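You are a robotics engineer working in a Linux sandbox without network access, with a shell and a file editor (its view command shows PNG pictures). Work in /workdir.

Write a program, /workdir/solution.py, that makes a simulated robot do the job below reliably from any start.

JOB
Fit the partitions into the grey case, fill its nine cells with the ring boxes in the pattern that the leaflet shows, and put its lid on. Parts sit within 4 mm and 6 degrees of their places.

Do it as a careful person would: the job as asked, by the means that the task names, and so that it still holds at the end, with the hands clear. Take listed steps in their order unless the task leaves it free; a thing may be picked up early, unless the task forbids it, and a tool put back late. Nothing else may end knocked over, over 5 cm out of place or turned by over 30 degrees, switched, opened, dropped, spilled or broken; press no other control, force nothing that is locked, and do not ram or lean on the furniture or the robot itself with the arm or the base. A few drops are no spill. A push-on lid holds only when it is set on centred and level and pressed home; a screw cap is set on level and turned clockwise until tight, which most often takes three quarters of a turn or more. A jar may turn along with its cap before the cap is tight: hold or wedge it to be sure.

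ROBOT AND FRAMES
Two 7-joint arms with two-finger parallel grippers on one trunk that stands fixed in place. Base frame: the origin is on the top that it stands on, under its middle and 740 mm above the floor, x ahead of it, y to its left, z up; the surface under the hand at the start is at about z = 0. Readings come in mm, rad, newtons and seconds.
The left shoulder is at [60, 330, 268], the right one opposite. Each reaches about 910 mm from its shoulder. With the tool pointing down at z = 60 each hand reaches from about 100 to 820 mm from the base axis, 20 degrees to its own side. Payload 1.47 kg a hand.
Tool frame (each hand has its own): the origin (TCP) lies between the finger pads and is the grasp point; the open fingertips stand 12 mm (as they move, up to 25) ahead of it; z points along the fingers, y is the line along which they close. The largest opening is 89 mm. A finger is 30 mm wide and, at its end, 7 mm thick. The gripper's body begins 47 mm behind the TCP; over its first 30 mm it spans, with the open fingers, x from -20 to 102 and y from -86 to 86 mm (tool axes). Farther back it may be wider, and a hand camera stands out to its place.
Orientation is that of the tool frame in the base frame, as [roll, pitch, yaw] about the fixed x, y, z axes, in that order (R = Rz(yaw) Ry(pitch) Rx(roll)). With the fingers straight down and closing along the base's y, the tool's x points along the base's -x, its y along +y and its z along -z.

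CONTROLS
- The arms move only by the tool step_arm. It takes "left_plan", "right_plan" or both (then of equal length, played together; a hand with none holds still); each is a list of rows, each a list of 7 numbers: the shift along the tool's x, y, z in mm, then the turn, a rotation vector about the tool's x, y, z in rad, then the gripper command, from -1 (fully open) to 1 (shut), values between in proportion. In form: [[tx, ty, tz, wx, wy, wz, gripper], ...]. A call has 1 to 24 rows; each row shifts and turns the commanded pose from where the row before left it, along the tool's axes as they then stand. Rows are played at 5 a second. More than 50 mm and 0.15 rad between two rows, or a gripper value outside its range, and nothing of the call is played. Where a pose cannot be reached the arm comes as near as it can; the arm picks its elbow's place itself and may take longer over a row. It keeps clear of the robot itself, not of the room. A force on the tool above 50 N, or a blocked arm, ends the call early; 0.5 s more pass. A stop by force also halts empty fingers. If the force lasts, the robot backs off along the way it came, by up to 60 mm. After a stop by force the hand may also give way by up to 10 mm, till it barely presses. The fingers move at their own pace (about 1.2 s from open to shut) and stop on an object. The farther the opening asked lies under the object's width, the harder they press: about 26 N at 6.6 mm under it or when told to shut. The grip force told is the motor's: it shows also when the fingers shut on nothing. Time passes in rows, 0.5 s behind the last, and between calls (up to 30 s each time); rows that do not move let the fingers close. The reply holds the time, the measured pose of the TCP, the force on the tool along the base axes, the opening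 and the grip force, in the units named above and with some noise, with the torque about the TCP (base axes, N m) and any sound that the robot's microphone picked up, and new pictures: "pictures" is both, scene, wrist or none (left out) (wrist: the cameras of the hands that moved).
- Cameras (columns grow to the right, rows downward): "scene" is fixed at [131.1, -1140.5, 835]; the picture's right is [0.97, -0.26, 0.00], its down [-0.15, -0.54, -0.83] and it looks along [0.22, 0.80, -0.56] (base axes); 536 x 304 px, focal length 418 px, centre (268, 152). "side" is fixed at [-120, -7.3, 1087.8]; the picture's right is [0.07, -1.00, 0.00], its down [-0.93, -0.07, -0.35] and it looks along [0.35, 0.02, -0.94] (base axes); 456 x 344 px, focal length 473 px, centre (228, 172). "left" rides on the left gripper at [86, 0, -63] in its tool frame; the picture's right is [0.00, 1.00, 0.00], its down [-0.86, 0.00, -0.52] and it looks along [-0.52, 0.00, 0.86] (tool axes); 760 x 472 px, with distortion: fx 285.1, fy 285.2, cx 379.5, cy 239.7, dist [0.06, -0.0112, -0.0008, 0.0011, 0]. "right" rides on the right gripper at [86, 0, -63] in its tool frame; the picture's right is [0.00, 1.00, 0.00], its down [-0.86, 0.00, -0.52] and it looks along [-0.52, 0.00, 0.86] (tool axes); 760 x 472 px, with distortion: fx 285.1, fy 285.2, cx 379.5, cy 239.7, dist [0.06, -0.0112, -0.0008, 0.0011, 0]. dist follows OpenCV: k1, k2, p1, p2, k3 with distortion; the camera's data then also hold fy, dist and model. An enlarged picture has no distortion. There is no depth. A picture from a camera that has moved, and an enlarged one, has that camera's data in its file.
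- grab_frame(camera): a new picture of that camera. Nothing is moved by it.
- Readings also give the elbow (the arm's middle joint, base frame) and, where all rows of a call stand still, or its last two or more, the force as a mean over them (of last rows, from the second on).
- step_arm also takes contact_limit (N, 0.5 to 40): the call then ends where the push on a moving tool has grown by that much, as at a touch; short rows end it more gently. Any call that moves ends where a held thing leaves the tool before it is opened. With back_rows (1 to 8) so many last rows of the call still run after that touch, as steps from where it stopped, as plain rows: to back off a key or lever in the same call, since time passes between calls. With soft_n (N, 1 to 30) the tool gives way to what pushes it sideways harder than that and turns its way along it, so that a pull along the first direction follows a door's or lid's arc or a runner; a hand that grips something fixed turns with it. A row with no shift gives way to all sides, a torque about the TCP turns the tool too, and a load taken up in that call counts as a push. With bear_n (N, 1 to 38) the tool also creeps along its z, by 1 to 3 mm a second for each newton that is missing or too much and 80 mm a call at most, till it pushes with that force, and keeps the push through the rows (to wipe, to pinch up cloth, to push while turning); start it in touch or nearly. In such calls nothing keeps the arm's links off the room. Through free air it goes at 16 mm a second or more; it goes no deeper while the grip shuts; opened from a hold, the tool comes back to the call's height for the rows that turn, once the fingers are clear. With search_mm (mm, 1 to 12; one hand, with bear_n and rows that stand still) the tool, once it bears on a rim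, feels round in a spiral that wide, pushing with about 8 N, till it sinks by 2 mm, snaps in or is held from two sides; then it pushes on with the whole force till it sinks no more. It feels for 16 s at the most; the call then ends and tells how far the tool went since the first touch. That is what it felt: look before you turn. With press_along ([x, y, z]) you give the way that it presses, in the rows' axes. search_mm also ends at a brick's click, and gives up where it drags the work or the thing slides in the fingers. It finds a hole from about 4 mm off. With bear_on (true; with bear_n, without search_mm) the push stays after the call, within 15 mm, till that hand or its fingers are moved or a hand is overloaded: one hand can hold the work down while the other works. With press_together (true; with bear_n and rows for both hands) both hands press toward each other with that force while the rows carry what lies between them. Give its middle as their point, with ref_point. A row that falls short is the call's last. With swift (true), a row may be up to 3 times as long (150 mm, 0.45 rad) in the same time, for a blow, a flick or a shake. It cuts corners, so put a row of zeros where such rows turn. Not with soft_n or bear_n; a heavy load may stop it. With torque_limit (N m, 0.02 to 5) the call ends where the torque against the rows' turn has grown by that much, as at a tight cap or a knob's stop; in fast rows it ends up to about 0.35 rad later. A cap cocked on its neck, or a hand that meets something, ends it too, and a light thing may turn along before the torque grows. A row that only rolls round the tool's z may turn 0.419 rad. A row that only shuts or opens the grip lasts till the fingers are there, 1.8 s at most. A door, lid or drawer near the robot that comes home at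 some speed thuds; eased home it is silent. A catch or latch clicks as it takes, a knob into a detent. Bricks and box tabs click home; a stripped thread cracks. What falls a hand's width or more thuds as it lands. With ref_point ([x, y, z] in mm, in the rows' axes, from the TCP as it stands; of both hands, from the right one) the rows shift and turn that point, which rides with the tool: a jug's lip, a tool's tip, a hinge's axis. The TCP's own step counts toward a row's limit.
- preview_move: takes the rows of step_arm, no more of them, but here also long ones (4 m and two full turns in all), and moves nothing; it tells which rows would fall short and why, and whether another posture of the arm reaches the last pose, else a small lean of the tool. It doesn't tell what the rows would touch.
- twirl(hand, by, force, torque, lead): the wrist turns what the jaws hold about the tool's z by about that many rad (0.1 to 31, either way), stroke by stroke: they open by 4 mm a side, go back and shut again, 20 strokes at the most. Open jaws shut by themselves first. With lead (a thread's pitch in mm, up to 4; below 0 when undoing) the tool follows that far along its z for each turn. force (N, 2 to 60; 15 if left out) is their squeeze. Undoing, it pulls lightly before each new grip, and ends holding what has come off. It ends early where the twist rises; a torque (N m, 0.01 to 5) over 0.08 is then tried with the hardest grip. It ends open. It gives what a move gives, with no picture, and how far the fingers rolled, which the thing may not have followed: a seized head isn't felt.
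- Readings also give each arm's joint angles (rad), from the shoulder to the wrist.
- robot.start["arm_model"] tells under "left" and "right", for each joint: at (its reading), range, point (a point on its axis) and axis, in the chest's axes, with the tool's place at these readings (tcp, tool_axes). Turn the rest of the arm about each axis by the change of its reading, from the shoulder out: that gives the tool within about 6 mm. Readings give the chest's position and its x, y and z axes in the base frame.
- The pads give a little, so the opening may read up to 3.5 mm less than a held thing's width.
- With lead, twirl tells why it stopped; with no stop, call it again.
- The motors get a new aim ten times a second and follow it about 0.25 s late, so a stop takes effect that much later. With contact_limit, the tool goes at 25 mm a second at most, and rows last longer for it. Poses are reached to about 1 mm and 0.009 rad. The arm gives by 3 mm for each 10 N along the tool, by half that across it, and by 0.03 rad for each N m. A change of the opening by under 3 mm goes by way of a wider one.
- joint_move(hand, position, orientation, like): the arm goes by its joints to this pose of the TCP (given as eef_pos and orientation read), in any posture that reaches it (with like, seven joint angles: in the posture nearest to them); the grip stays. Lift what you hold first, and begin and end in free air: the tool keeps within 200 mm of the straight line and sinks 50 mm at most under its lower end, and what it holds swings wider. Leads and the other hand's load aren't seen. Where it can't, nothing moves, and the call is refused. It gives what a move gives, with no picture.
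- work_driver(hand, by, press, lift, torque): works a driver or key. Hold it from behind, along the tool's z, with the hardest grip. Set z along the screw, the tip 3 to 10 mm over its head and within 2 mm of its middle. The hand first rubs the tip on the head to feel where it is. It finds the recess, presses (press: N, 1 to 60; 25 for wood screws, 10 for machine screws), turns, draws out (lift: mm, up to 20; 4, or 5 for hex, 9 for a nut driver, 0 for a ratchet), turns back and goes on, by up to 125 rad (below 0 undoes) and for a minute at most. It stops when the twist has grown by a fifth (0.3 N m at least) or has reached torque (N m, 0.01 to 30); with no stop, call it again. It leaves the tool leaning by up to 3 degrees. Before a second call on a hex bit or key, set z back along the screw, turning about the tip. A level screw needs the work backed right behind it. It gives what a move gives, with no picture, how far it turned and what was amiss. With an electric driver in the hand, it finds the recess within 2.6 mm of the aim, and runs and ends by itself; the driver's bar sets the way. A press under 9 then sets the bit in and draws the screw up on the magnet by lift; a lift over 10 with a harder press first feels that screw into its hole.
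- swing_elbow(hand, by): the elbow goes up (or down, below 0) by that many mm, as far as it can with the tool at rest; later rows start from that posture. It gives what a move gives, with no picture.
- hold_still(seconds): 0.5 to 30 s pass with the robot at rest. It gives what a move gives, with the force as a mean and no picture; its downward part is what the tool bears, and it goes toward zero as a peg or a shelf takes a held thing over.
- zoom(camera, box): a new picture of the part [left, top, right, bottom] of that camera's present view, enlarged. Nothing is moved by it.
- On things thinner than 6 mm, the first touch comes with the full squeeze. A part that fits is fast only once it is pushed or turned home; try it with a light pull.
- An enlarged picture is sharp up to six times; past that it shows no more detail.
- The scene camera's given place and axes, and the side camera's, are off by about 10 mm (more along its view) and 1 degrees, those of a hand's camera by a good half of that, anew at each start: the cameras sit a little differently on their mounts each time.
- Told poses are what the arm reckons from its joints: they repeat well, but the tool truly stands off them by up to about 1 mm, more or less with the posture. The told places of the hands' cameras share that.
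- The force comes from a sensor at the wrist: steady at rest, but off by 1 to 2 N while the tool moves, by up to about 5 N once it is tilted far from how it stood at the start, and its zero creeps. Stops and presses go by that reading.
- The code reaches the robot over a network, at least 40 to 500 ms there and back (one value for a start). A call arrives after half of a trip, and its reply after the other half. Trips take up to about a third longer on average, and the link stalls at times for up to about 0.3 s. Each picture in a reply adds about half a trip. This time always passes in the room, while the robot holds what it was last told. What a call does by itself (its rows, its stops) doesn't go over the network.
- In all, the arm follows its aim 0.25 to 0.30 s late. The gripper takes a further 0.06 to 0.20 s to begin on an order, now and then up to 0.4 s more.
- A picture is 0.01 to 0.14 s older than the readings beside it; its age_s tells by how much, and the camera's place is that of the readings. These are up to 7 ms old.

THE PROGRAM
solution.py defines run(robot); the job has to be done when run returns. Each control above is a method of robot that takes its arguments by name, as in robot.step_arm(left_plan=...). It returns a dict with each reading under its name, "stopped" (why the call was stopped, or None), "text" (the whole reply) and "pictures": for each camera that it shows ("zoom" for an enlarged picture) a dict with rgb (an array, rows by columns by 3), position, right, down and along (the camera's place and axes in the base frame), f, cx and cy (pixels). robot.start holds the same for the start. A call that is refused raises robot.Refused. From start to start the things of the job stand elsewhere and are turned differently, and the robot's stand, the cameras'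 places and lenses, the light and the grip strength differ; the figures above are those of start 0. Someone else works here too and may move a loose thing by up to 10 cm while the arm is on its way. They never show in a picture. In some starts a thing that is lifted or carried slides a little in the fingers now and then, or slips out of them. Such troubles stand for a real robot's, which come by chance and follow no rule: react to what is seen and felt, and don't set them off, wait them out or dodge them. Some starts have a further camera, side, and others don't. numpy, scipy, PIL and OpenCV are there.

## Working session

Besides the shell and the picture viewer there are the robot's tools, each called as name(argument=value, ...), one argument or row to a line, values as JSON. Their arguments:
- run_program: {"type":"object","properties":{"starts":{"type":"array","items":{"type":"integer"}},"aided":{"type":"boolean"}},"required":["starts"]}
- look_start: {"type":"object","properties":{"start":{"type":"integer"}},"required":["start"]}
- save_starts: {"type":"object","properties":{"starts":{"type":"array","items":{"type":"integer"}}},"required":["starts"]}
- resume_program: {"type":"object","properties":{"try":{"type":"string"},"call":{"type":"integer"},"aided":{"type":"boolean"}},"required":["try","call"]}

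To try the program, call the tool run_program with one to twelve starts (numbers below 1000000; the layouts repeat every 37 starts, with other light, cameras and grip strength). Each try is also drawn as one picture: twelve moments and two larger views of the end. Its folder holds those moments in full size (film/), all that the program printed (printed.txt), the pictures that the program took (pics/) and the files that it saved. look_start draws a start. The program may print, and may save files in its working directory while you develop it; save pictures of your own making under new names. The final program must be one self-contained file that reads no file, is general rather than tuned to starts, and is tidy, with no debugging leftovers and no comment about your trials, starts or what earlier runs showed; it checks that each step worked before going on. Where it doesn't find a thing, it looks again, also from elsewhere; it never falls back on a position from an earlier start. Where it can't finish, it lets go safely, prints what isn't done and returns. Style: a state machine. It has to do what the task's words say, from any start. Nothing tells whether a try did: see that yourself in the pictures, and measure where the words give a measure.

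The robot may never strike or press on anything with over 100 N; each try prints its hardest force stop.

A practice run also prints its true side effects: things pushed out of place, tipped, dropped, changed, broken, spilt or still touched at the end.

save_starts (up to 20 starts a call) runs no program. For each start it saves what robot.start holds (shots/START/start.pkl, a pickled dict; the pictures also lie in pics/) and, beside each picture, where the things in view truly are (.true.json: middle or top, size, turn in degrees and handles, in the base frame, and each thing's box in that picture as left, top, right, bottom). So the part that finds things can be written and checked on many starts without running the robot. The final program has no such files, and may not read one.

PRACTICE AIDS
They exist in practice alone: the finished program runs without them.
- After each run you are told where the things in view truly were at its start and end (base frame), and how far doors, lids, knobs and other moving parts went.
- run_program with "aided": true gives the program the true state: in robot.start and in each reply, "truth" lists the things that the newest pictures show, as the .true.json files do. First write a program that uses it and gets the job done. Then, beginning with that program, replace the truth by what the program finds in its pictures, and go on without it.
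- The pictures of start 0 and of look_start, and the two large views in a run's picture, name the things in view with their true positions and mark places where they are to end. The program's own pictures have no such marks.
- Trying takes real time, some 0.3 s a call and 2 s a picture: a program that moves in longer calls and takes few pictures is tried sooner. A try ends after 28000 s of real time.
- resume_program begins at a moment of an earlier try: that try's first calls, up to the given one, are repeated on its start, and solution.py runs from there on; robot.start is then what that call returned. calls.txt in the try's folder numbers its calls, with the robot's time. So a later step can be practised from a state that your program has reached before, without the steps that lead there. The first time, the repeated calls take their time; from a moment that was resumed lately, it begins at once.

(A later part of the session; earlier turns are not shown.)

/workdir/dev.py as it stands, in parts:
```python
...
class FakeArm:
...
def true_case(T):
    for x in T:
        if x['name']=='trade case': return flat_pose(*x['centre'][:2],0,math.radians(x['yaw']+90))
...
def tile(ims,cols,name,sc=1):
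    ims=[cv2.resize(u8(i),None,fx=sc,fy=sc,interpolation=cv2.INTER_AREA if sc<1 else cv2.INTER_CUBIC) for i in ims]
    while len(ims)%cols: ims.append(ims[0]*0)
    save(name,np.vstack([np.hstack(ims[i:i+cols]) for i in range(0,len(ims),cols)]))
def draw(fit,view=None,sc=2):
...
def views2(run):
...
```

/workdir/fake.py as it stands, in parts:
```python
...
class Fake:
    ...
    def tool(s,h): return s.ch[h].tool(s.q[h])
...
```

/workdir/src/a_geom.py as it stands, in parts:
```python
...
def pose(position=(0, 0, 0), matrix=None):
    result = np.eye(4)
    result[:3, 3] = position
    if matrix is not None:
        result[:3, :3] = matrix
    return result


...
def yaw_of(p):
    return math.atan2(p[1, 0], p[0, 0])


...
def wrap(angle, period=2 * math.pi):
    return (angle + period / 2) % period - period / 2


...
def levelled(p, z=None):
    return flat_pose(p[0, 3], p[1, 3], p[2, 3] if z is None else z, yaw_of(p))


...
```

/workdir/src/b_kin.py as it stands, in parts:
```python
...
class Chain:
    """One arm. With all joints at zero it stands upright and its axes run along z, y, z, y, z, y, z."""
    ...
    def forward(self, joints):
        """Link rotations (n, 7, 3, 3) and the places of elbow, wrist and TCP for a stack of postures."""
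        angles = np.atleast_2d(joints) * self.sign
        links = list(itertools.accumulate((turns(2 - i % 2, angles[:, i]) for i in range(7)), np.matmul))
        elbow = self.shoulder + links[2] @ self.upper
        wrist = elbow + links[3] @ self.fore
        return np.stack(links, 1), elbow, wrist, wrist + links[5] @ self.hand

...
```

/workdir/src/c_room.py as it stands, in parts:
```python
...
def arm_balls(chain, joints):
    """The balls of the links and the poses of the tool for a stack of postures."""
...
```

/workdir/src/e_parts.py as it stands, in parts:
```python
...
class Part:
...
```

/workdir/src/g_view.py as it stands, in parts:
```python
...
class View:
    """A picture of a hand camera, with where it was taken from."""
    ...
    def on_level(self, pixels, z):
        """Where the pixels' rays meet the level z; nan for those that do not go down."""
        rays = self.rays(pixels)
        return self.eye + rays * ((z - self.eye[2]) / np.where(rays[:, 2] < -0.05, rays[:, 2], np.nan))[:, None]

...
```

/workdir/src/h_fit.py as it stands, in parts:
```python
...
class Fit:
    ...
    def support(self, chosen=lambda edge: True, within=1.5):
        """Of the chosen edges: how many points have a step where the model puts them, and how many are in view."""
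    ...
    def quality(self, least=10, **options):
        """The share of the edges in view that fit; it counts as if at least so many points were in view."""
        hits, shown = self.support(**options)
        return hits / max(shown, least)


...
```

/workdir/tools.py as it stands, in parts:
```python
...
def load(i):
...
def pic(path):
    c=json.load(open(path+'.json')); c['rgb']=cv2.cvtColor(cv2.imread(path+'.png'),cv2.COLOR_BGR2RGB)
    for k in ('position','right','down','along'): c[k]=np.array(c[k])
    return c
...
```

resume_program(
  try="014_start49",
  call=57,
  aided=true,
)

```text
start 49: the program ran to its end; ended at 125 s after 4 calls; force stops 0; side effects: none; picture: runs/015_start49/film.png
truly, at the start (base frame, mm): long partition middle [229.0, -365.0, 17.0], turned -90.0 degrees; short partition middle [297.0, -365.0, 17.0], turned -90.0 degrees; long partition middle [263.0, -365.0, 17.0], turned -90.0 degrees; short partition middle [330.0, -357.0, 17.0], turned -90.0 degrees; red ring box middle [224.0, 170.0, 20.0], turned 179.0 degrees; green ring box middle [440.0, 251.0, 20.0], turned -159.0 degrees; blue ring box middle [265.0, 52.0, 20.0], turned -164.0 degrees; cream ring box middle [356.0, 181.0, 20.0], turned -145.0 degrees; yellow ring box middle [345.0, 95.0, 20.0], turned 8.0 degrees; cream ring box middle [121.0, 243.0, 20.0], turned -179.0 degrees; blue ring box middle [122.0, -44.0, 20.0], turned -61.0 degrees; green ring box middle [206.0, -146.0, 20.0], turned -134.0 degrees; red ring box middle [399.0, 326.0, 20.0], turned 81.0 degrees; window lid middle [530.0, -424.0, 24.0], turned -63.0 degrees; case leaflet middle [588.0, -36.0, 133.0], turned -84.0 degrees; trade case middle [365.0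, -110.0, 13.0], turned -90.0 degrees
truly, at the end (base frame, mm): long partition middle [338.0, -111.0, 14.0], turned 90.0 degrees; short partition middle [297.0, -365.0, 17.0], turned -90.0 degrees; long partition middle [394.0, -111.0, 14.0], turned -90.0 degrees; short partition middle [330.0, -357.0, 17.0], turned -90.0 degrees; red ring box middle [224.0, 170.0, 20.0], turned 179.0 degrees; green ring box middle [440.0, 251.0, 20.0], turned -159.0 degrees; blue ring box middle [265.0, 52.0, 20.0], turned -164.0 degrees; cream ring box middle [356.0, 181.0, 20.0], turned -145.0 degrees; yellow ring box middle [345.0, 95.0, 20.0], turned 8.0 degrees; cream ring box middle [121.0, 243.0, 20.0], turned -179.0 degrees; blue ring box middle [122.0, -44.0, 20.0], turned -61.0 degrees; green ring box middle [206.0, -146.0, 20.0], turned -134.0 degrees; red ring box middle [399.0, 326.0, 20.0], turned 81.0 degrees; window lid middle [530.0, -424.0, 24.0], turned -63.0 degrees
stopped stopped (left hand): the arm was blocked (forearm on something outside); the commanded pose is now the measured one
text t: 124.7
left_eef_pos: [484.6, 349.5, 498.8]
left_orientation: [-3.133, -0.089, -1.588]
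left_contact_force: [0.2, 0.1, -0.1]
left_wrist_torque: [0.02, 0.05, 0.02]
left_grip_width: 8.2
left_grip_force: 0.1
left_joint angles: [1.304, -0.054, -1.346, 1.257, 0.038, 1.894, -1.616]
left_elbow: [108.0, 348.0, 560.9]
right_eef_pos: [483.8, -352.6, 499.0]
right_orientation: [3.135, -0.1, 1.602]
right_contact_force: [0.0, -0.1, -0.1]
right_wrist_torque: [0.02, 0.01, -0.01]
right_grip_width: 88.9
right_grip_force: 0.1
right_joint angles: [1.401, -0.08, -1.422, 1.253, 0.019, 1.899, -1.616]
right_elbow: [108.0, -354.8, 561.0]
the left forearm leant on something, up to 24 N
chest position: [-0.1, 0.1, 268.0]
chest axes: [[1.0, 0.0, 0.0], [0.0, 1.0, 0.0], [0.0, 0.0, 1.0]]
stops so far: 1
stopped (left hand): the arm was blocked (forearm on something outside); the commanded pose is now the measured one
t 124.7
left_eef_pos [484.6, 349.5, 498.8]
left_orientation [-3.133, -0.089, -1.588]
left_contact_force [0.2, 0.1, -0.1]
left_wrist_torque [0.02, 0.05, 0.02]
left_grip_width 8.2
left_grip_force 0.1
left_joint angles [1.304, -0.054, -1.346, 1.257, 0.038, 1.894, -1.616]
left_elbow [108.0, 348.0, 560.9]
right_eef_pos [483.8, -352.6, 499.0]
right_orientation [3.135, -0.1, 1.602]
right_contact_force [0.0, -0.1, -0.1]
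right_wrist_torque [0.02, 0.01, -0.01]
right_grip_width 88.9
right_grip_force 0.1
right_joint angles [1.401, -0.08, -1.422, 1.253, 0.019, 1.899, -1.616]
right_elbow [108.0, -354.8, 561.0]
the left forearm leant on something, up to 24 N 
chest position [-0.1, 0.1, 268.0]
chest axes [[1.0, 0.0, 0.0], [0.0, 1.0, 0.0], [0.0, 0.0, 1.0]]
stops so far 1
stopped (left hand) the arm was blocked (forearm on something outside); the commanded pose is now the measured one
```

```bash
cd /workdir && ls runs/015_start49/pics; cat runs/015_start49/pics/*side.json | head -50; python - <<'E'
from dev import *
fs=sorted(glob.glob('runs/015_start49/pics/*.png'))
ims=[cv2.resize(cv2.imread(f)[...,::-1],(900,560)) for f in fs if not os.path.basename(f).startswith('000')]
tile(ims,2,'a.png')
E
```

```text
075_scene.json
075_scene.png
076_side.json
076_side.png
077_left.json
077_left.png
078_right.json
078_right.png
{"position": [-111.6, -747.7, 929.9], "right": [0.8369, -0.5473, 0.0], "down": [-0.4125, -0.6308, -0.6572], "along": [0.3597, 0.55, -0.7538], "f": 354.3, "cx": 228.0, "cy": 172.0, "age_s": 0.026}
```

View /workdir/tmp/a.png

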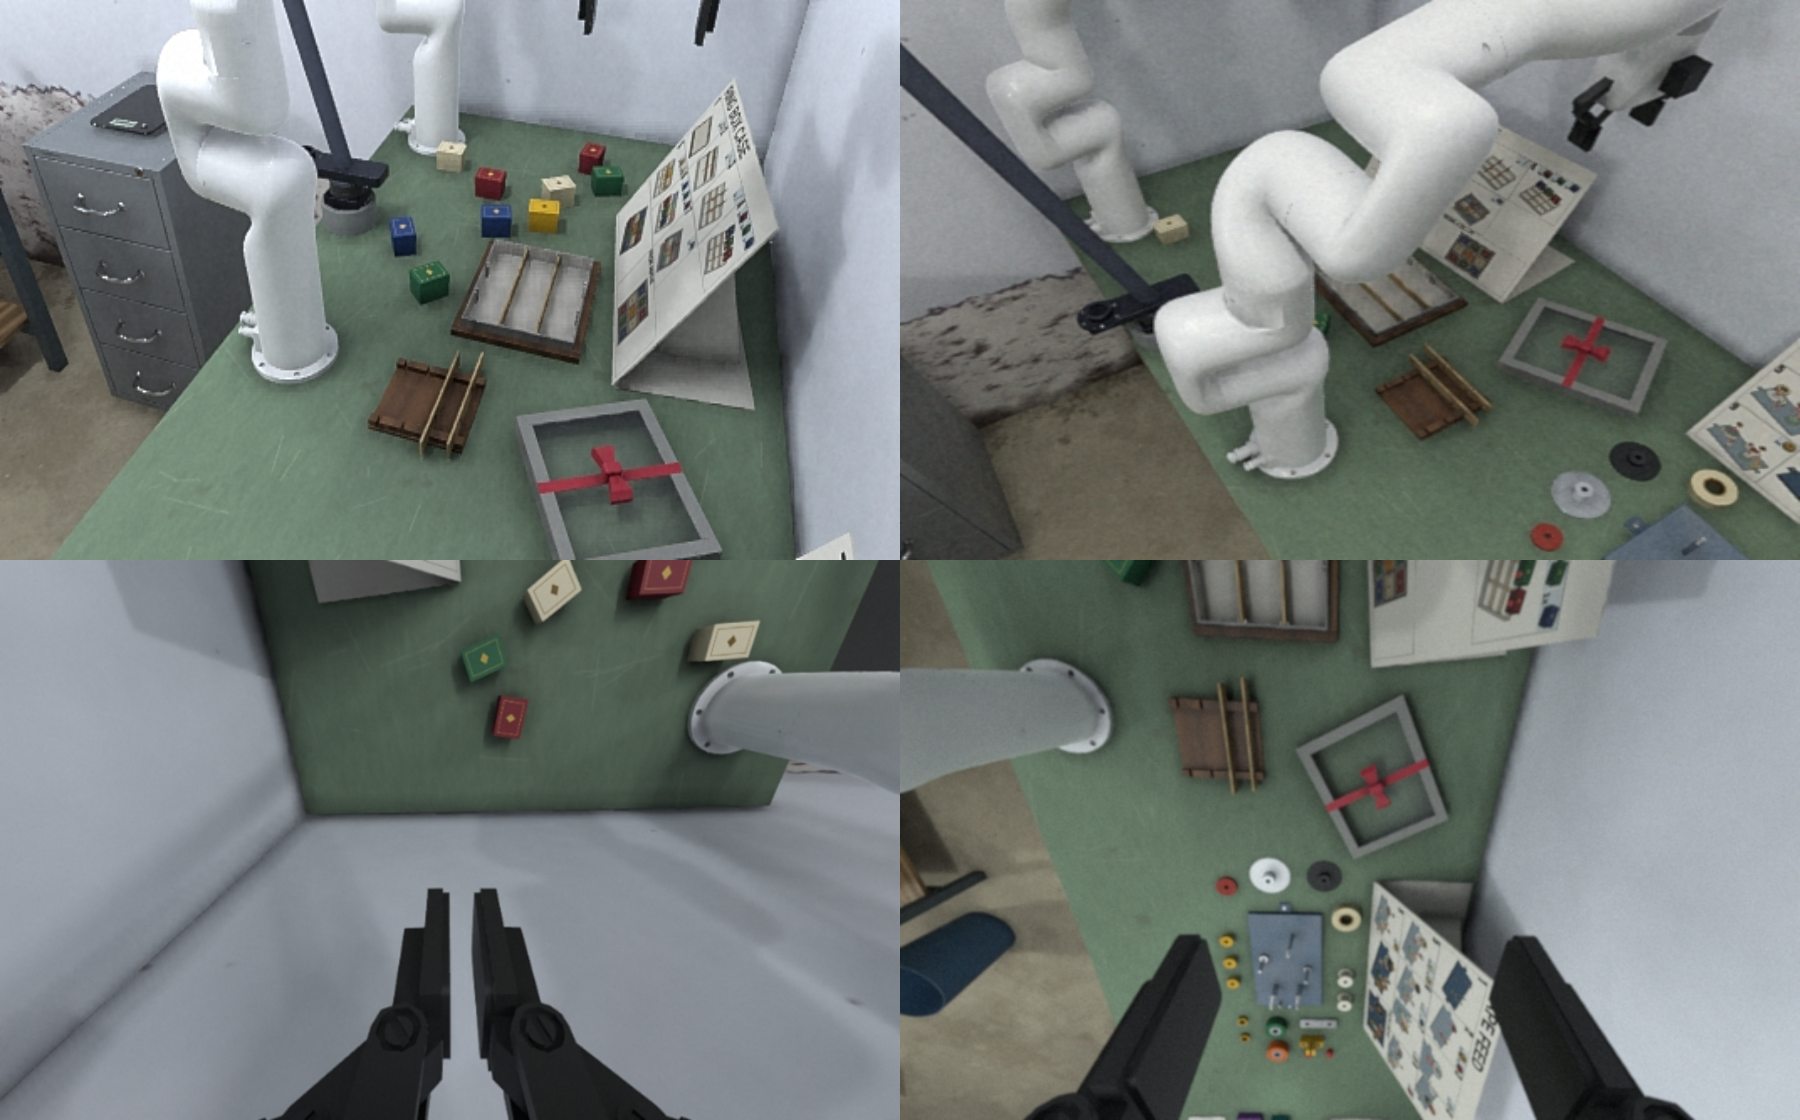

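```bash
cd /workdir && python - <<'E'
from dev import *
s=load(12)[0]
ch=Chain(s['arm_model']['left'],s['chest position'])
q=np.array([1.304, -0.054, -1.346, 1.257, 0.038, 1.894, -1.616])
b=arm_balls(ch,q)[0][0]
print(np.column_stack([ARM_BALLS[:,0],b,b[:,1]+b[:,3]]))
print(ch.forward(q)[1:], ch.sign)
p=pic('runs/015_start49/pics/077_left')
a=FakeArm('left'); a.width=8; a.mount_error=np.array([-4.6,1.2,1.5,-.2/57,.4/57,.3/57])
v=View(p,a)
print(v.on_level(np.array([[(x)*760/900,(y-560)*472/560] for x,y in [(310,814),(500,810),(770,804),(250,570)]]),0))
E
```

```text
[[  0.    60.   330.1    6.    62.   392.1 ]
 [  0.    60.   330.1   68.    48.   378.1 ]
 [  0.    60.   330.1  118.    48.   378.1 ]
 [  0.    60.   330.1  168.    48.   378.1 ]
 [  0.    60.   330.1  218.    48.   378.1 ]
 [  0.    60.   330.1  268.    52.   382.1 ]
 [  1.    -7.52 311.65 268.    54.   365.65]
 [  1.    -4.05 317.91 362.86  54.   371.91]
 [  1.    58.43 335.83 377.84  50.   385.83]
 [  1.    57.44 339.47 447.74  48.   387.47]
 [  2.    57.08 342.78 510.69  48.   390.78]
 [  2.   108.32 347.58 561.24  52.   399.58]
 [  3.   105.41 417.42 557.56  52.   469.42]
 [  3.   143.92 418.72 646.72  52.   470.72]
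 [  3.   154.47 354.61 658.06  50.   404.61]
 [  3.   234.87 359.4  685.24  45.   404.4 ]
 [  4.   283.8  382.28 700.68  40.   422.28]
 [  4.   334.79 420.23 715.16  38.   458.23]
 [  4.   405.52 431.42 738.52  44.   475.42]
 [  5.   407.34 369.69 744.01  52.   421.69]
 [  5.   483.22 373.28 759.21  44.   417.28]
 [  5.   483.52 368.86 709.41  42.   410.86]
 [  5.   483.83 364.44 659.61  42.   406.44]]
(array([[108.32, 347.58, 561.24]]), array([[407.34, 369.69, 744.01]]), array([[484.8 , 350.14, 498.49]])) [-1.  1. -1.  1. -1.  1. -1.]
[[739.38 486.67   0.  ]
 [400.78 484.65   0.  ]
 [-54.39 484.95   0.  ]
 [744.29 150.85   0.  ]]
```

```bash
cd /workdir && for r in 49 53 38; do echo == $r; grep -E "^\[.*(line_up|verify|inspect)|case ok|-> " runs/014_start$r/printed.txt | awk '/^\[/{s=$3} /->/{a=$0; sub(/ cost.*/,"",a); print a} /case ok/{print "        " s, $0}' | cut -c1-150; done
```

```text
== 49
    -> long partition at (28, 0) in the case: left
        line_up     case ok True moved [0.1 0.5] 0.02 err [ 0.7 -0.6] -0.04
        verify     case ok True moved [ 0.2 -0.7] -0.10 err [-0.2 -0.3] -0.13
    -> long partition at (-28, 0) in the case: left
    -> long partition at (-28, 0) in the case: left
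        line_up     case ok True moved [ 0.  -0.1] 0.04 err [-0.2 -0.4] -0.09
        verify     case ok True moved [0. 0.] 0.02 err [-0.2 -0.4] -0.07
    -> short partition at (0, 34) in the case: right
    -> short partition at (0, 34) in the case: right
        line_up     case ok True moved [-0.1  1.8] 0.23 err [-0.2  1.3] 0.16
        verify     case ok True moved [ 0.1 -0. ] 0.08 err [0.8 0.3] 0.25
    -> short partition at (0, -34) in the case: right
        line_up     case ok True moved [ 0.4 -1.3] -0.03 err [ 1.2 -1. ] 0.21
        verify     case ok True moved [0.5 0.1] -0.03 err [ 0.7 -0.9] 0.18
    -> blue ring box at (56, 68) in the case: right
        line_up     case ok True moved [0.5 0.9] 0.03 err [1.2 0.1] 0.21
        verify     case ok True moved [-0.3 -0. ] -0.02 err [0.9 0. ] 0.19
    -> green ring box at (56, 0) in the case: right
        line_up     case ok True moved [-0.9 -0.5] -0.02 err [-0.  -0.5] 0.17
        verify     case ok True moved [-0.  -0.2] 0.03 err [-0.  -0.8] 0.20
    -> red ring box at (56, -68) in the case: right
        line_up     case ok True moved [0.9 0.9] -0.05 err [0.9 0.2] 0.15
        verify     case ok True moved [-0.2  0.2] -0.01 err [0.7 0.4] 0.14
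    -> cream ring box at (0, 68) in the case: right
        line_up     case ok True moved [ 0.5 -0.1] 0.14 err [1.1 0.4] 0.28
        verify     case ok True moved [0.2 0.2] -0.02 err [1.3 0.5] 0.26
    -> yellow ring box at (0, 0) in the case: right
        line_up     case ok True moved [-0.4 -0.6] -0.06 err [ 0.9 -0.1] 0.19
        verify     case ok True moved [-0.   0.2] -0.00 err [0.8 0.1] 0.19
    -> cream ring box at (0, -68) in the case: right
        line_up     case ok True moved [-1.1 -0.4] 0.01 err [-0.3 -0.3] 0.20
        verify     case ok True moved [ 0.3 -0.3] -0.00 err [-0.  -0.7] 0.20
    -> red ring box at (-56, 68) in the case: left
        line_up     case ok False moved [0. 0.] 0.00 err [-0.  -0.7] 0.20
        verify     case ok True moved [ 0.4 -1.3] -0.24 err [ 0.3 -1.9] -0.04
    -> green ring box at (-56, 0) in the case: left
        line_up     case ok True moved [0.2 0.2] 0.04 err [ 0.6 -1.7] -0.00
        verify     case ok True moved [-0.1  0.2] -0.03 err [ 0.4 -1.6] -0.03
    -> blue ring box at (-56, -68) in the case: left
        line_up     case ok True moved [-0.1 -0. ] 0.02 err [ 0.4 -1.6] -0.01
        verify     case ok True moved [-0.1 -0.3] 0.01 err [ 0.3 -1.9] -0.00
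    -> lid at (0, 0) in the case: right
        inspect     case ok True moved [-0.1 -1.7] 0.13 err [ 0.2 -3.6] 0.13
    -> blue ring box at (56, 68) in the case: right
    -> blue ring box at (56, 68) in the case: right
        line_up     case ok True moved [-0.1  2.9] -0.03 err [ 0.1 -0.6] 0.10
        verify     case ok True moved [-0.1 -0.3] -0.03 err [ 0.  -0.9] 0.07
    -> red ring box at (56, -68) in the case: right
        line_up     case ok True moved [0.7 1.1] 0.06 err [0.7 0.1] 0.13
        verify     case ok True moved [ 0.  -0.1] -0.02 err [0.7 0.1] 0.11
    -> lid at (0, 0) in the case: right
        inspect     case ok True moved [-0.1  0. ] 0.02 err [0.6 0.1] 0.12
    -> lid at (0, 0) in the case: right
== 53
    -> long partition at (28, 0) in the case: left
    -> long partition at (28, 0) in the case: right
        line_up     case ok True moved [-0.4 -1.1] -0.06 err [-0.5 -0.4] 0.10
        verify     case ok True moved [ 0.2 -1. ] 0.08 err [-0.2 -1.5] 0.18
    -> long partition at (-28, 0) in the case: right
        line_up     case ok True moved [-0.4  1.1] 0.17 err [-0.6 -0.4] 0.36
        verify     case ok True moved [ 0.7 -0.7] -0.17 err [ 0.1 -1. ] 0.18
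    -> long partition at (-28, 0) in the case: right
        line_up     case ok True moved [-1.1  1. ] 0.18 err [-1.  0.] 0.37
        verify     case ok True moved [ 0.4 -0.2] -0.04 err [-0.6 -0.2] 0.33
    -> short partition at (0, 34) in the case: right
        line_up     case ok True moved [-0.4  0.4] -0.04 err [-1.   0.2] 0.29
        verify     case ok True moved [ 0.  -0.3] -0.03 err [-0.  -0.2] 0.26
    -> short partition at (0, -34) in the case: left
        line_up     case ok True moved [ 0.6 -0.1] -0.11 err [ 0.6 -0.2] 0.15
        verify     case ok True moved [0.1 0.2] -0.03 err [ 0.7 -0.1] 0.12
    -> blue ring box at (56, 68) in the case: left
        line_up     case ok True moved [ 0.  -0.4] 0.02 err [ 0.7 -0.4] 0.13
        verify     case ok True moved [0.2 0. ] -0.02 err [-0.2 -0.4] 0.12
    -> green ring box at (56, 0) in the case: left
    -> green ring box at (56, 0) in the case: left
    -> green ring box at (56, 0) in the case: left
        line_up     case ok True moved [-0.1  0.5] 0.03 err [-0.3  0.1] 0.14
        verify     case ok True moved [ 0.2 -0.1] -0.03 err [-0.1  0. ] 0.12
    -> red ring box at (56, -68) in the case: left
        line_up     case ok True moved [-0.2 -0.1] 0.01 err [-0.3 -0. ] 0.13
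        verify     case ok True moved [-0.1  0. ] -0.01 err [-0.4 -0. ] 0.12
    -> cream ring box at (0, 68) in the case: left
        line_up     case ok True moved [-0.  -0.2] 0.04 err [-0.5 -0.2] 0.17
        verify     case ok True moved [ 0.3 -0.2] -0.05 err [-0.2 -0.5] 0.12
    -> yellow ring box at (0, 0) in the case: right
        line_up     case ok True moved [-0.7  0.6] 0.14 err [-0.9  0.1] 0.26
        verify     case ok True moved [ 0.1 -0.2] 0.01 err [-0.8 -0. ] 0.27
    -> cream ring box at (0, -68) in the case: right
        line_up     case ok True moved [-0.2 -0.1] -0.05 err [-1.  -0.2] 0.22
        verify     case ok True moved [ 0.1 -0.2] -0.01 err [-0.9 -0.3] 0.21
    -> red ring box at (-56, 68) in the case: right
        line_up     case ok True moved [0.2 0.5] -0.03 err [-0.7  0.2] 0.18
        verify     case ok True moved [0.1 0.1] 0.04 err [-0.6  0.3] 0.23
    -> green ring box at (-56, 0) in the case: left
        line_up     case ok True moved [0.3 0.2] -0.08 err [-0.2  0.5] 0.15
        verify     case ok True moved [ 0.1 -0.2] -0.00 err [-0.2  0.2] 0.14
    -> blue ring box at (-56, -68) in the case: left
        line_up     case ok True moved [-0.4 -0.3] 0.06 err [-0.6 -0.1] 0.21
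        verify     case ok True moved [ 0.  -0.1] -0.01 err [-0.5 -0.2] 0.19
    -> lid at (0, 0) in the case: right
        inspect     case ok True moved [ 0.2 -0.2] -0.02 err [-0.3 -0.4] 0.18
        inspect     case ok True moved [0.1 0.1] -0.02 err [-0.2 -0.3] 0.16
    -> lid at (0, 0) in the case: right
== 38
    -> long partition at (28, 0) in the case: left
        line_up     case ok True moved [ 0.6 -0.6] -0.02 err [-0.2 -0.3] 0.14
        verify     case ok True moved [0.4 0.2] -0.07 err [ 0.2 -0.1] 0.07
    -> long partition at (-28, 0) in the case: left
        line_up     case ok True moved [0.1 0.1] -0.00 err [ 0.3 -0. ] 0.07
        verify     case ok True moved [ 0. -0.] 0.00 err [-0.7 -0. ] 0.07
    -> short partition at (0, 34) in the case: left
        line_up     case ok True moved [0.3 1. ] 0.01 err [-0.3  1. ] 0.09
        verify     case ok True moved [-0.4  0.2] 0.03 err [0.3 0.1] 0.11
    -> short partition at (0, -34) in the case: left
        line_up     case ok True moved [-0.   0.1] 0.02 err [0.2 0.2] 0.13
        verify     case ok True moved [-0.1 -0.3] -0.06 err [ 0.1 -0. ] 0.08
    -> blue ring box at (56, 68) in the case: left
    -> blue ring box at (56, 68) in the case: left
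        line_up     case ok True moved [-0.1 -1.1] -0.02 err [ 0.  -1.1] 0.06
        verify     case ok True moved [-0.1 -0.1] -0.02 err [-0.  -1.2] 0.04
    -> green ring box at (56, 0) in the case: right
        line_up     case ok True moved [-0.1  1. ] -0.19 err [-0.2 -0.2] -0.15
        verify     case ok True moved [ 0.  -0.3] -0.05 err [-0.1 -0.5] -0.20
    -> red ring box at (56, -68) in the case: right
        line_up     case ok True moved [-0.   0.2] -0.11 err [-0.2 -0.3] -0.31
        verify     case ok True moved [0.1 0.1] 0.12 err [-0.1 -0.2] -0.19
    -> cream ring box at (0, 68) in the case: right
        line_up     case ok True moved [ 0. -0.] 0.06 err [-0.1 -0.2] -0.13
        verify     case ok True moved [0.  0.1] -0.03 err [-0.  -0.1] -0.16
    -> yellow ring box at (0, 0) in the case: right
        line_up     case ok True moved [-0.2 -0. ] -0.00 err [-0.2 -0.2] -0.16
        verify     case ok True moved [0.2 0. ] 0.00 err [-0.  -0.1] -0.16
    -> cream ring box at (0, -68) in the case: right
        line_up     case ok True moved [ 0.2 -0.5] -0.26 err [ 0.2 -0.6] -0.41
        verify     case ok True moved [ 0.2 -0.5] 0.05 err [ 0.4 -1.1] -0.37
    -> red ring box at (-56, 68) in the case: right
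        line_up     case ok True moved [-0.6  0.9] 0.16 err [-0.2 -0.2] -0.21
        verify     case ok True moved [-0.2  0.3] 0.05 err [-0.4  0.1] -0.16
    -> green ring box at (-56, 0) in the case: right
        line_up     case ok True moved [ 0.3 -0. ] -0.09 err [-0.1  0.1] -0.25
        verify     case ok True moved [-0.  -1.4] -0.00 err [-0.1 -1.3] -0.25
    -> blue ring box at (-56, -68) in the case: left
        line_up     case ok True moved [-0.1  0.6] 0.35 err [-0.2 -0.7] 0.10
        verify     case ok True moved [0.1 0.1] 0.02 err [-0.1 -0.5] 0.11
    -> lid at (0, 0) in the case: right
        inspect     case ok True moved [-0.2  0. ] -0.29 err [-0.3 -0.5] -0.18
    -> lid at (0, 0) in the case: right
```

```bash
cd /workdir && cat > t_case.py <<'E'
from dev import *
run=sys.argv[1]
L=views2(run)
anchor=L[8]['case']
ims=[]
for i,r in enumerate(L):
    if r['state'] not in ('line_up','verify','inspect'): continue
    if r['part'][0]=='lid' and r['state']!='inspect': continue
    v=r['view'](); T=r['truth']; c=true_case(T)
    parts=[p for p in map(true_part,T) if p and p.kind=='box']
    blocks=[b for p in parts for b in p.blocks]
    if r['state']=='line_up' and r['part'][0]!='box': blocks+=Part(r['part'][0],v.tool@r['held']).blocks
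    fit=Fit([v],case_edges,anchor,IN_HOLDER,(7,3,2),blocks)
    p=levelled(fit.pose@pose(UP*CASE_RIM),0)
    sup=[(tuple(e.out[:2].astype(int)),fit.support(lambda x:x is e)) for _,e,*_ in fit.found]
    print(i,r['arm'],r['state'],r['part'][:2],'err',p[:2,3]-c[:2,3],'yaw %.2f'%math.degrees(wrap(yaw_of(p)-yaw_of(c),math.pi)),'dz %.1f'%fit.pose[2,3],'q %.2f'%fit.quality(25),' '.join(f"{a[0]},{a[1]}:{b[0]}/{b[1]}" for a,b in sup))
    if len(sys.argv)>2 and i in eval(sys.argv[2]): ims.append(draw(fit))
if ims: tile(ims,1,'a.png')
E
python t_case.py 014_start49
```

```text
10 left line_up ('long', None) err [ 0.65 -0.63] yaw -0.04 dz 0.0 q 1.00 0,1:24/24 -1,0:29/29 0,-1:8/8 1,0:27/27
11 left verify ('long', None) err [-0.2  -0.29] yaw -0.13 dz 0.2 q 1.00 0,1:25/25 -1,0:30/30 0,-1:9/9 1,0:30/30
16 left line_up ('long', None) err [-0.18 -0.44] yaw -0.09 dz 0.3 q 0.99 0,1:23/23 -1,0:26/26 0,-1:5/6 1,0:30/30
17 left verify ('long', None) err [-0.17 -0.43] yaw -0.07 dz 0.4 q 1.00 0,1:25/25 -1,0:30/30 0,-1:10/10 1,0:24/24
20 right line_up ('short', None) err [-0.26  1.36] yaw 0.16 dz -0.0 q 0.97 0,1:23/23 0,-1:20/20 1,0:17/19
21 right verify ('short', None) err [0.83 0.35] yaw 0.25 dz -0.1 q 0.99 0,1:25/25 0,-1:25/25 1,0:19/20
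24 right line_up ('short', None) err [ 1.22 -0.99] yaw 0.21 dz 0.3 q 1.00 0,1:20/20 -1,0:19/19 0,-1:25/25
25 right verify ('short', None) err [ 0.67 -0.86] yaw 0.18 dz -0.3 q 1.00 0,1:25/25 -1,0:20/20 0,-1:25/25
28 right line_up ('box', 'blue') err [1.21 0.06] yaw 0.21 dz 0.1 q 0.87 0,1:25/25 -1,0:30/30 0,-1:4/14 1,0:7/7
29 right verify ('box', 'blue') err [0.9  0.05] yaw 0.18 dz 0.4 q 0.90 0,1:23/25 -1,0:30/30 0,-1:8/16 1,0:30/30
32 right line_up ('box', 'green') err [-0.02 -0.51] yaw 0.17 dz -0.3 q 1.00 0,1:9/9 -1,0:28/28 0,-1:24/24 1,0:14/14
33 right verify ('box', 'green') err [-0.03 -0.76] yaw 0.20 dz -0.0 q 0.99 0,1:10/11 -1,0:30/30 0,-1:25/25 1,0:30/30
36 right line_up ('box', 'red') err [0.89 0.17] yaw 0.14 dz -0.2 q 1.00 0,1:0/0 -1,0:20/20 0,-1:14/14 1,0:15/15
37 right verify ('box', 'red') err [0.68 0.42] yaw 0.13 dz -0.1 q 1.00 0,1:0/0 -1,0:20/20 0,-1:18/18 1,0:21/21
40 right line_up ('box', 'cream') err [1.13 0.37] yaw 0.28 dz 0.3 q 0.95 0,1:25/25 -1,0:23/23 0,-1:8/11 1,0:3/3
41 right verify ('box', 'cream') err [1.28 0.52] yaw 0.25 dz 0.2 q 0.82 0,1:22/25 -1,0:21/21 0,-1:5/12 1,0:2/3
44 right line_up ('box', 'yellow') err [ 0.86 -0.1 ] yaw 0.19 dz 0.1 q 1.00 0,1:25/25 -1,0:30/30 0,-1:2/2 1,0:4/4
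45 right verify ('box', 'yellow') err [0.81 0.07] yaw 0.19 dz 0.1 q 0.96 0,1:25/25 -1,0:30/30 0,-1:9/11 1,0:3/4
49 right line_up ('box', 'cream') err [-0.33 -0.34] yaw 0.19 dz 0.5 q 0.97 0,1:6/7 -1,0:15/15 0,-1:13/13
50 right verify ('box', 'cream') err [-0.02 -0.68] yaw 0.19 dz 0.4 q 0.97 0,1:7/8 -1,0:27/28 0,-1:25/25
53 left line_up ('box', 'red') err [ 0.6  -1.32] yaw 0.02 dz -0.1 q 0.60 0,1:1/1 -1,0:13/13 0,-1:0/0 1,0:1/1
54 left verify ('box', 'red') err [ 0.33 -1.94] yaw -0.05 dz -0.1 q 1.00 0,1:3/3 -1,0:20/20 0,-1:0/0 1,0:3/3
57 left line_up ('box', 'green') err [ 0.5  -1.71] yaw 0.03 dz -0.0 q 0.88 0,1:0/0 -1,0:13/13 0,-1:9/11 1,0:0/1
58 left verify ('box', 'green') err [ 0.44 -1.56] yaw -0.04 dz 0.3 q 0.98 0,1:1/1 -1,0:30/30 0,-1:24/25 1,0:2/2
61 left line_up ('box', 'blue') err [ 0.33 -1.58] yaw -0.02 dz 0.5 q 0.89 0,1:1/2 -1,0:6/8 0,-1:24/25 1,0:2/2
62 left verify ('box', 'blue') err [ 0.25 -1.9 ] yaw 0.00 dz -0.2 q 0.95 0,1:0/3 -1,0:30/30 0,-1:25/25 1,0:2/2
63 right inspect ('lid', None) err [0.17 0.34] yaw 0.14 dz -0.2 q 0.98 0,1:18/18 -1,0:23/23 0,-1:4/5 1,0:2/2
68 right line_up ('box', 'blue') err [ 0.13 -0.57] yaw 0.05 dz -0.6 q 0.72 0,1:1/1 -1,0:3/3 0,-1:0/0 1,0:14/14
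69 right verify ('box', 'blue') err [ 0.07 -0.87] yaw 0.11 dz -0.4 q 0.96 0,1:3/3 -1,0:2/3 0,-1:0/0 1,0:21/21
72 right line_up ('box', 'red') err [0.68 0.14] yaw 0.13 dz 0.0 q 0.72 0,1:0/0 -1,0:2/2 0,-1:1/1 1,0:15/15
73 right verify ('box', 'red') err [0.69 0.09] yaw 0.10 dz -0.1 q 1.00 0,1:0/0 -1,0:3/3 0,-1:4/4 1,0:21/21
74 right inspect ('lid', None) err [0.68 0.07] yaw 0.19 dz 0.1 q 0.95 0,1:13/15 -1,0:4/4 0,-1:4/4 1,0:19/19
```

```bash
cd /workdir && grep -n "inspect" runs/014_start49/printed.txt; sed -n '/^\[.*inspect/,$p' runs/014_start49/printed.txt | cut -c1-250
```

```text
386:[408s #223] inspect
476:[471s #260] inspect
[408s #223] inspect
    pic 63 call 227 tool [ 376.5 -120.4  171.1]
    case ok True moved [-0.1 -1.7] 0.13 err [ 0.2 -3.6] 0.13
    measure blue ring box: [422.7 -40.   23. ] yaw -89.6 tilt 0.0 err [-0.3  1.   0. ] yaw 0.4
    in_place False: [ 5.5 -0.7  0. ] yaw 0.3 tilt 0.0
    measure green ring box: [ 423.3 -111.4   23. ] yaw -89.8 tilt 0.0 err [0.3 0.6 0. ] yaw 0.2
    in_place True: [ 2.1 -1.1  0. ] yaw 0.1 tilt 0.0
    measure red ring box: [ 423.2 -175.9   23. ] yaw -89.5 tilt 0.0 err [1.2 1.1 0. ] yaw 0.5
    in_place False: [ 5.6 -0.9  0. ] yaw 0.3 tilt 0.0
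    measure cream ring box: [367.1 -40.8  23. ] yaw 90.5 tilt 0.0 err [0.1 0.2 0. ] yaw 0.5
    in_place False: [ 4.8 -1.1  0. ] yaw 0.4 tilt 0.0
    measure yellow ring box: [ 367.  -108.9   23. ] yaw -89.7 tilt 0.0 err [1.  0.1 0. ] yaw 0.3
    in_place False: [ 4.7 -0.8  0. ] yaw 0.2 tilt 0.0
    measure cream ring box: [ 367.4 -177.5   23. ] yaw 90.4 tilt 0.0 err [0.4 0.5 0. ] yaw 0.4
    in_place False: [ 4.1 -1.1  0. ] yaw 0.3 tilt 0.0
    measure red ring box: [309.  -42.5  23. ] yaw 90.2 tilt 0.0 err [-0.   0.5  0. ] yaw 0.2
    in_place False: [3.2 1.  0. ] yaw 0.1 tilt 0.0
    measure green ring box: [ 310.7 -111.7   23. ] yaw 89.9 tilt 0.0 err [0.7 0.3 0. ] yaw -0.1
    in_place True: [ 2.  -0.5  0. ] yaw -0.2 tilt 0.0
    measure blue ring box: [ 309.1 -179.2   23. ] yaw 90.2 tilt 0.0 err [1.1 0.8 0. ] yaw 0.2
    in_place True: [2.5 1.3 0. ] yaw 0.1 tilt 0.0
[414s #227] choose
    in_place False: [ 5.5 -0.7  0. ] yaw 0.3 tilt 0.0
    -> blue ring box at (56, 68) in the case: right cost 3.8 from [422.7 -40.   23. ] yaw -89.6 tilt 0.0 grasp [ 0.   0.  37.8] w 40.0 open 48.0 tilt 0
[414s #227] approach
    pic 64 call 230 tool [424.4 -39.3 136.2]
    measure blue ring box: [423.9 -40.3  23. ] yaw -89.4 tilt 0.0 err [0.9 0.7 0. ] yaw 0.6
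    saw 7, known 14
[418s #230] reach
    pic 65 call 232 tool [425.  -40.   60.9]
reach: the blue ring box is no longer between the fingers
[423s #232] recover
[425s #233] choose
    in_place False: [ 5.2 -1.9  0. ] yaw 0.4 tilt 0.0
    -> blue ring box at (56, 68) in the case: right cost 3.8 from [423.9 -40.3  23. ] yaw -89.4 tilt 0.0 grasp [ 0.   0.  37.8] w 40.0 open 48.0 tilt 0
[425s #233] approach
    pic 66 call 235 tool [424.7 -41.1 136. ]
    measure blue ring box: [422.8 -40.6  23. ] yaw -89.5 tilt 0.0 err [-0.2  0.4  0. ] yaw 0.5
    saw 6, known 14
[429s #235] reach
    pic 67 call 237 tool [422.9 -41.9  61.4]
[433s #237] grasp
[439s #239] carry
[440s #240] line_up
    pic 68 call 242 tool [422.9 -46.9 113.3]
    held: [422.5 -45.1  74.4] yaw -89.9 tilt 0.6 err [-0.5  0.9 -0.6] yaw 0.1 vs expected [-1.3 -0.5 -0.8] yaw -0.1 tilt 0.4
    case ok True moved [-0.1  2.9] -0.03 err [ 0.1 -0.6] 0.10
[440s #242] set_box
    #243 stopped step_arm: stopped in row 16 (right hand): the force on the tool changed by as much as was asked; the commanded pose now lies on the row's line, as far along as the tool got pos [422.5 -43.6  61.5] F [ 0.1 -0.4  1.3] w 39.4
    lowered: gap -0.5 F [ 0.1 -0.4  1.3] T [ 8.  2. -1.]
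[444s #243] release
[447s #245] verify
    pic 69 call 246 tool [422.5 -45.1 121.6]
    case ok True moved [-0.1 -0.3] -0.03 err [ 0.  -0.9] 0.07
    measure blue ring box: [422.8 -44.   23. ] yaw -90.0 tilt 0.0 err [-0.2  0.   0. ] yaw -0.0
    in_place True: [-1.1 -0.9  0. ] yaw -0.1 tilt 0.0
[447s #246] choose
    in_place False: [ 3.  -1.1  0. ] yaw 0.4 tilt 0.0
    -> red ring box at (56, -68) in the case: right cost 4.0 from [ 423.2 -175.9   23. ] yaw -89.5 tilt 0.0 grasp [ 0.   0.  37.8] w 40.0 open 48.0 tilt 0
[447s #246] approach
    pic 70 call 249 tool [ 424.6 -175.4  135.9]
    measure red ring box: [ 423.4 -176.    23. ] yaw -89.9 tilt 0.0 err [1.4 1.  0. ] yaw 0.1
    saw 6, known 14
[454s #249] reach
    pic 71 call 251 tool [ 424.1 -175.9   60.9]
[458s #251] grasp
[462s #253] carry
[463s #254] line_up
    pic 72 call 256 tool [ 423.  -178.9  112.1]
    held: [ 423.5 -180.1   70.3] yaw -89.8 tilt 0.3 err [ 1.5 -1.1 -0.7] yaw 0.2 vs expected [ 1.5  0.4 -4. ] yaw 0.2 tilt 0.3
    case ok True moved [0.7 1.1] 0.06 err [0.7 0.1] 0.13
[464s #256] set_box
    #257 stopped step_arm: stopped in row 15 (right hand): the force on the tool changed by as much as was asked; the commanded pose now lies on the row's line, as far along as the tool got pos [ 422.2 -176.    63.8] F [-0.2 -0.3  1.6] w 39.4
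    lowered: gap -0.9 F [-0.2 -0.3  1.6] T [ 1.  3. -1.]
[468s #257] release
[471s #259] verify
    pic 73 call 260 tool [ 422.8 -176.1  123.9]
    case ok True moved [ 0.  -0.1] -0.02 err [0.7 0.1] 0.11
    measure red ring box: [ 423.9 -175.5   23. ] yaw -89.8 tilt 0.0 err [0.9 0.5 0. ] yaw 0.2
    in_place True: [ 2.3 -1.1  0. ] yaw 0.1 tilt 0.0
[471s #260] choose
    in_place True: [ 0.4 -0.5  0. ] yaw 0.6 tilt 0.0
[471s #260] choose
    in_place True: [ 0.7 -0.7  0. ] yaw -0.1 tilt 0.0
[471s #260] choose
    in_place True: [ 0.3 -0.8  0. ] yaw 0.1 tilt 0.0
[471s #260] choose
    in_place True: [-1.3  1.6  0. ] yaw 0.4 tilt 0.0
[471s #260] choose
    -> lid at (0, 0) in the case: right cost 1.3 from [ 531.5 -428.    14. ] yaw 117.3 tilt 0.0 grasp [ 0.   0.  41.5] w 22.0 open 40.0 tilt 0
[471s #260] inspect
    pic 74 call 262 tool [ 368.5 -122.3  171.2]
    case ok True moved [-0.1  0. ] 0.02 err [0.6 0.1] 0.12
    measure blue ring box: [423.6 -43.3  23. ] yaw -89.9 tilt 0.0 err [0.6 0.7 0. ] yaw 0.1
    in_place True: [-1.5 -1.1  0. ] yaw 0.0 tilt 0.0
    measure green ring box: [ 423.9 -111.4   23. ] yaw -89.7 tilt 0.0 err [0.9 0.6 0. ] yaw 0.3
    in_place True: [-1.6 -1.3  0. ] yaw 0.2 tilt 0.0
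    measure red ring box: [ 423.9 -175.3   23. ] yaw -89.9 tilt 0.0 err [0.9 0.7 0. ] yaw 0.1
    in_place True: [ 2.5 -1.1  0. ] yaw -0.0 tilt 0.0
    measure cream ring box: [367.9 -41.1  23. ] yaw 90.5 tilt 0.0 err [ 0.9 -0.1  0. ] yaw 0.5
    in_place True: [ 0.8 -1.4  0. ] yaw 0.4 tilt 0.0
    measure yellow ring box: [ 367.7 -109.1   23. ] yaw -89.9 tilt 0.0 err [ 1.7 -0.1  0. ] yaw 0.1
    in_place True: [ 0.9 -1.1  0. ] yaw -0.0 tilt 0.0
    measure cream ring box: [ 367.9 -177.5   23. ] yaw 90.6 tilt 0.0 err [0.9 0.5 0. ] yaw 0.6
    in_place True: [ 0.4 -1.2  0. ] yaw 0.4 tilt 0.0
    measure red ring box: [309.6 -42.7  23. ] yaw 90.3 tilt 0.0 err [0.6 0.3 0. ] yaw 0.3
    in_place True: [-0.7  0.8  0. ] yaw 0.2 tilt 0.0
    measure green ring box: [ 311.3 -112.    23. ] yaw 89.6 tilt 0.0 err [1.3 0.  0. ] yaw -0.4
    in_place True: [-2.  -0.7  0. ] yaw -0.5 tilt 0.0
    measure blue ring box: [ 309.5 -179.6   23. ] yaw 90.1 tilt 0.0 err [1.5 0.4 0. ] yaw 0.1
    in_place True: [-1.6  1.2  0. ] yaw -0.0 tilt 0.0
[472s #262] approach
    pic 75 call 265 tool [ 532.1 -429.2  130.8]
    measure lid: [ 530.6 -424.3   14. ] yaw 117.5 tilt 0.0 err [ 0.6 -0.3  0. ] yaw 0.5
    saw 0, known 14
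[478s #265] reach
    pic 76 call 267 tool [ 530.6 -425.2   55.7]
    measure lid: [ 529.8 -424.2   14. ] yaw 117.5 tilt 0.0 err [-0.2 -0.2  0. ] yaw 0.5
[482s #267] grasp
[487s #269] carry
[492s #272] line_up
    pic 77 call 274 tool [ 367.  -110.5  106.2]
    held: [ 366.7 -110.2   65.5] yaw 90.0 tilt 0.5 err [-0.3 -0.2  1.5] yaw -0.0 vs expected [0.2 0.4 0.5] yaw -0.1 tilt 0.1
[493s #274] set_lid
    lowered: gap 0.5 F [-5.2 -3.7 13.6] T [-7. 11.  3.]
[496s #275] release
[500s #277] verify
    pic 78 call 278 tool [ 367.9 -111.   127.1]
    measure lid: [ 367.  -109.9   31.8] yaw 90.2 tilt 0.4 err [-0.  -0.9  0.8] yaw 0.2
    in_place True: [-0.  -0.4  0.8] yaw 0.0 tilt 0.4
[500s #278] choose
    -> lid at (0, 0) in the case: right cost 1.3 from [ 367.  -109.9   31.8] yaw 90.2 tilt 0.4 grasp [ 0.   0.  41.5] w 22.0 open 40.0 tilt 0
[500s #278] finish
The case is packed and its lid is on.
END t 505 calls 279 pics 79 cpu 49
```

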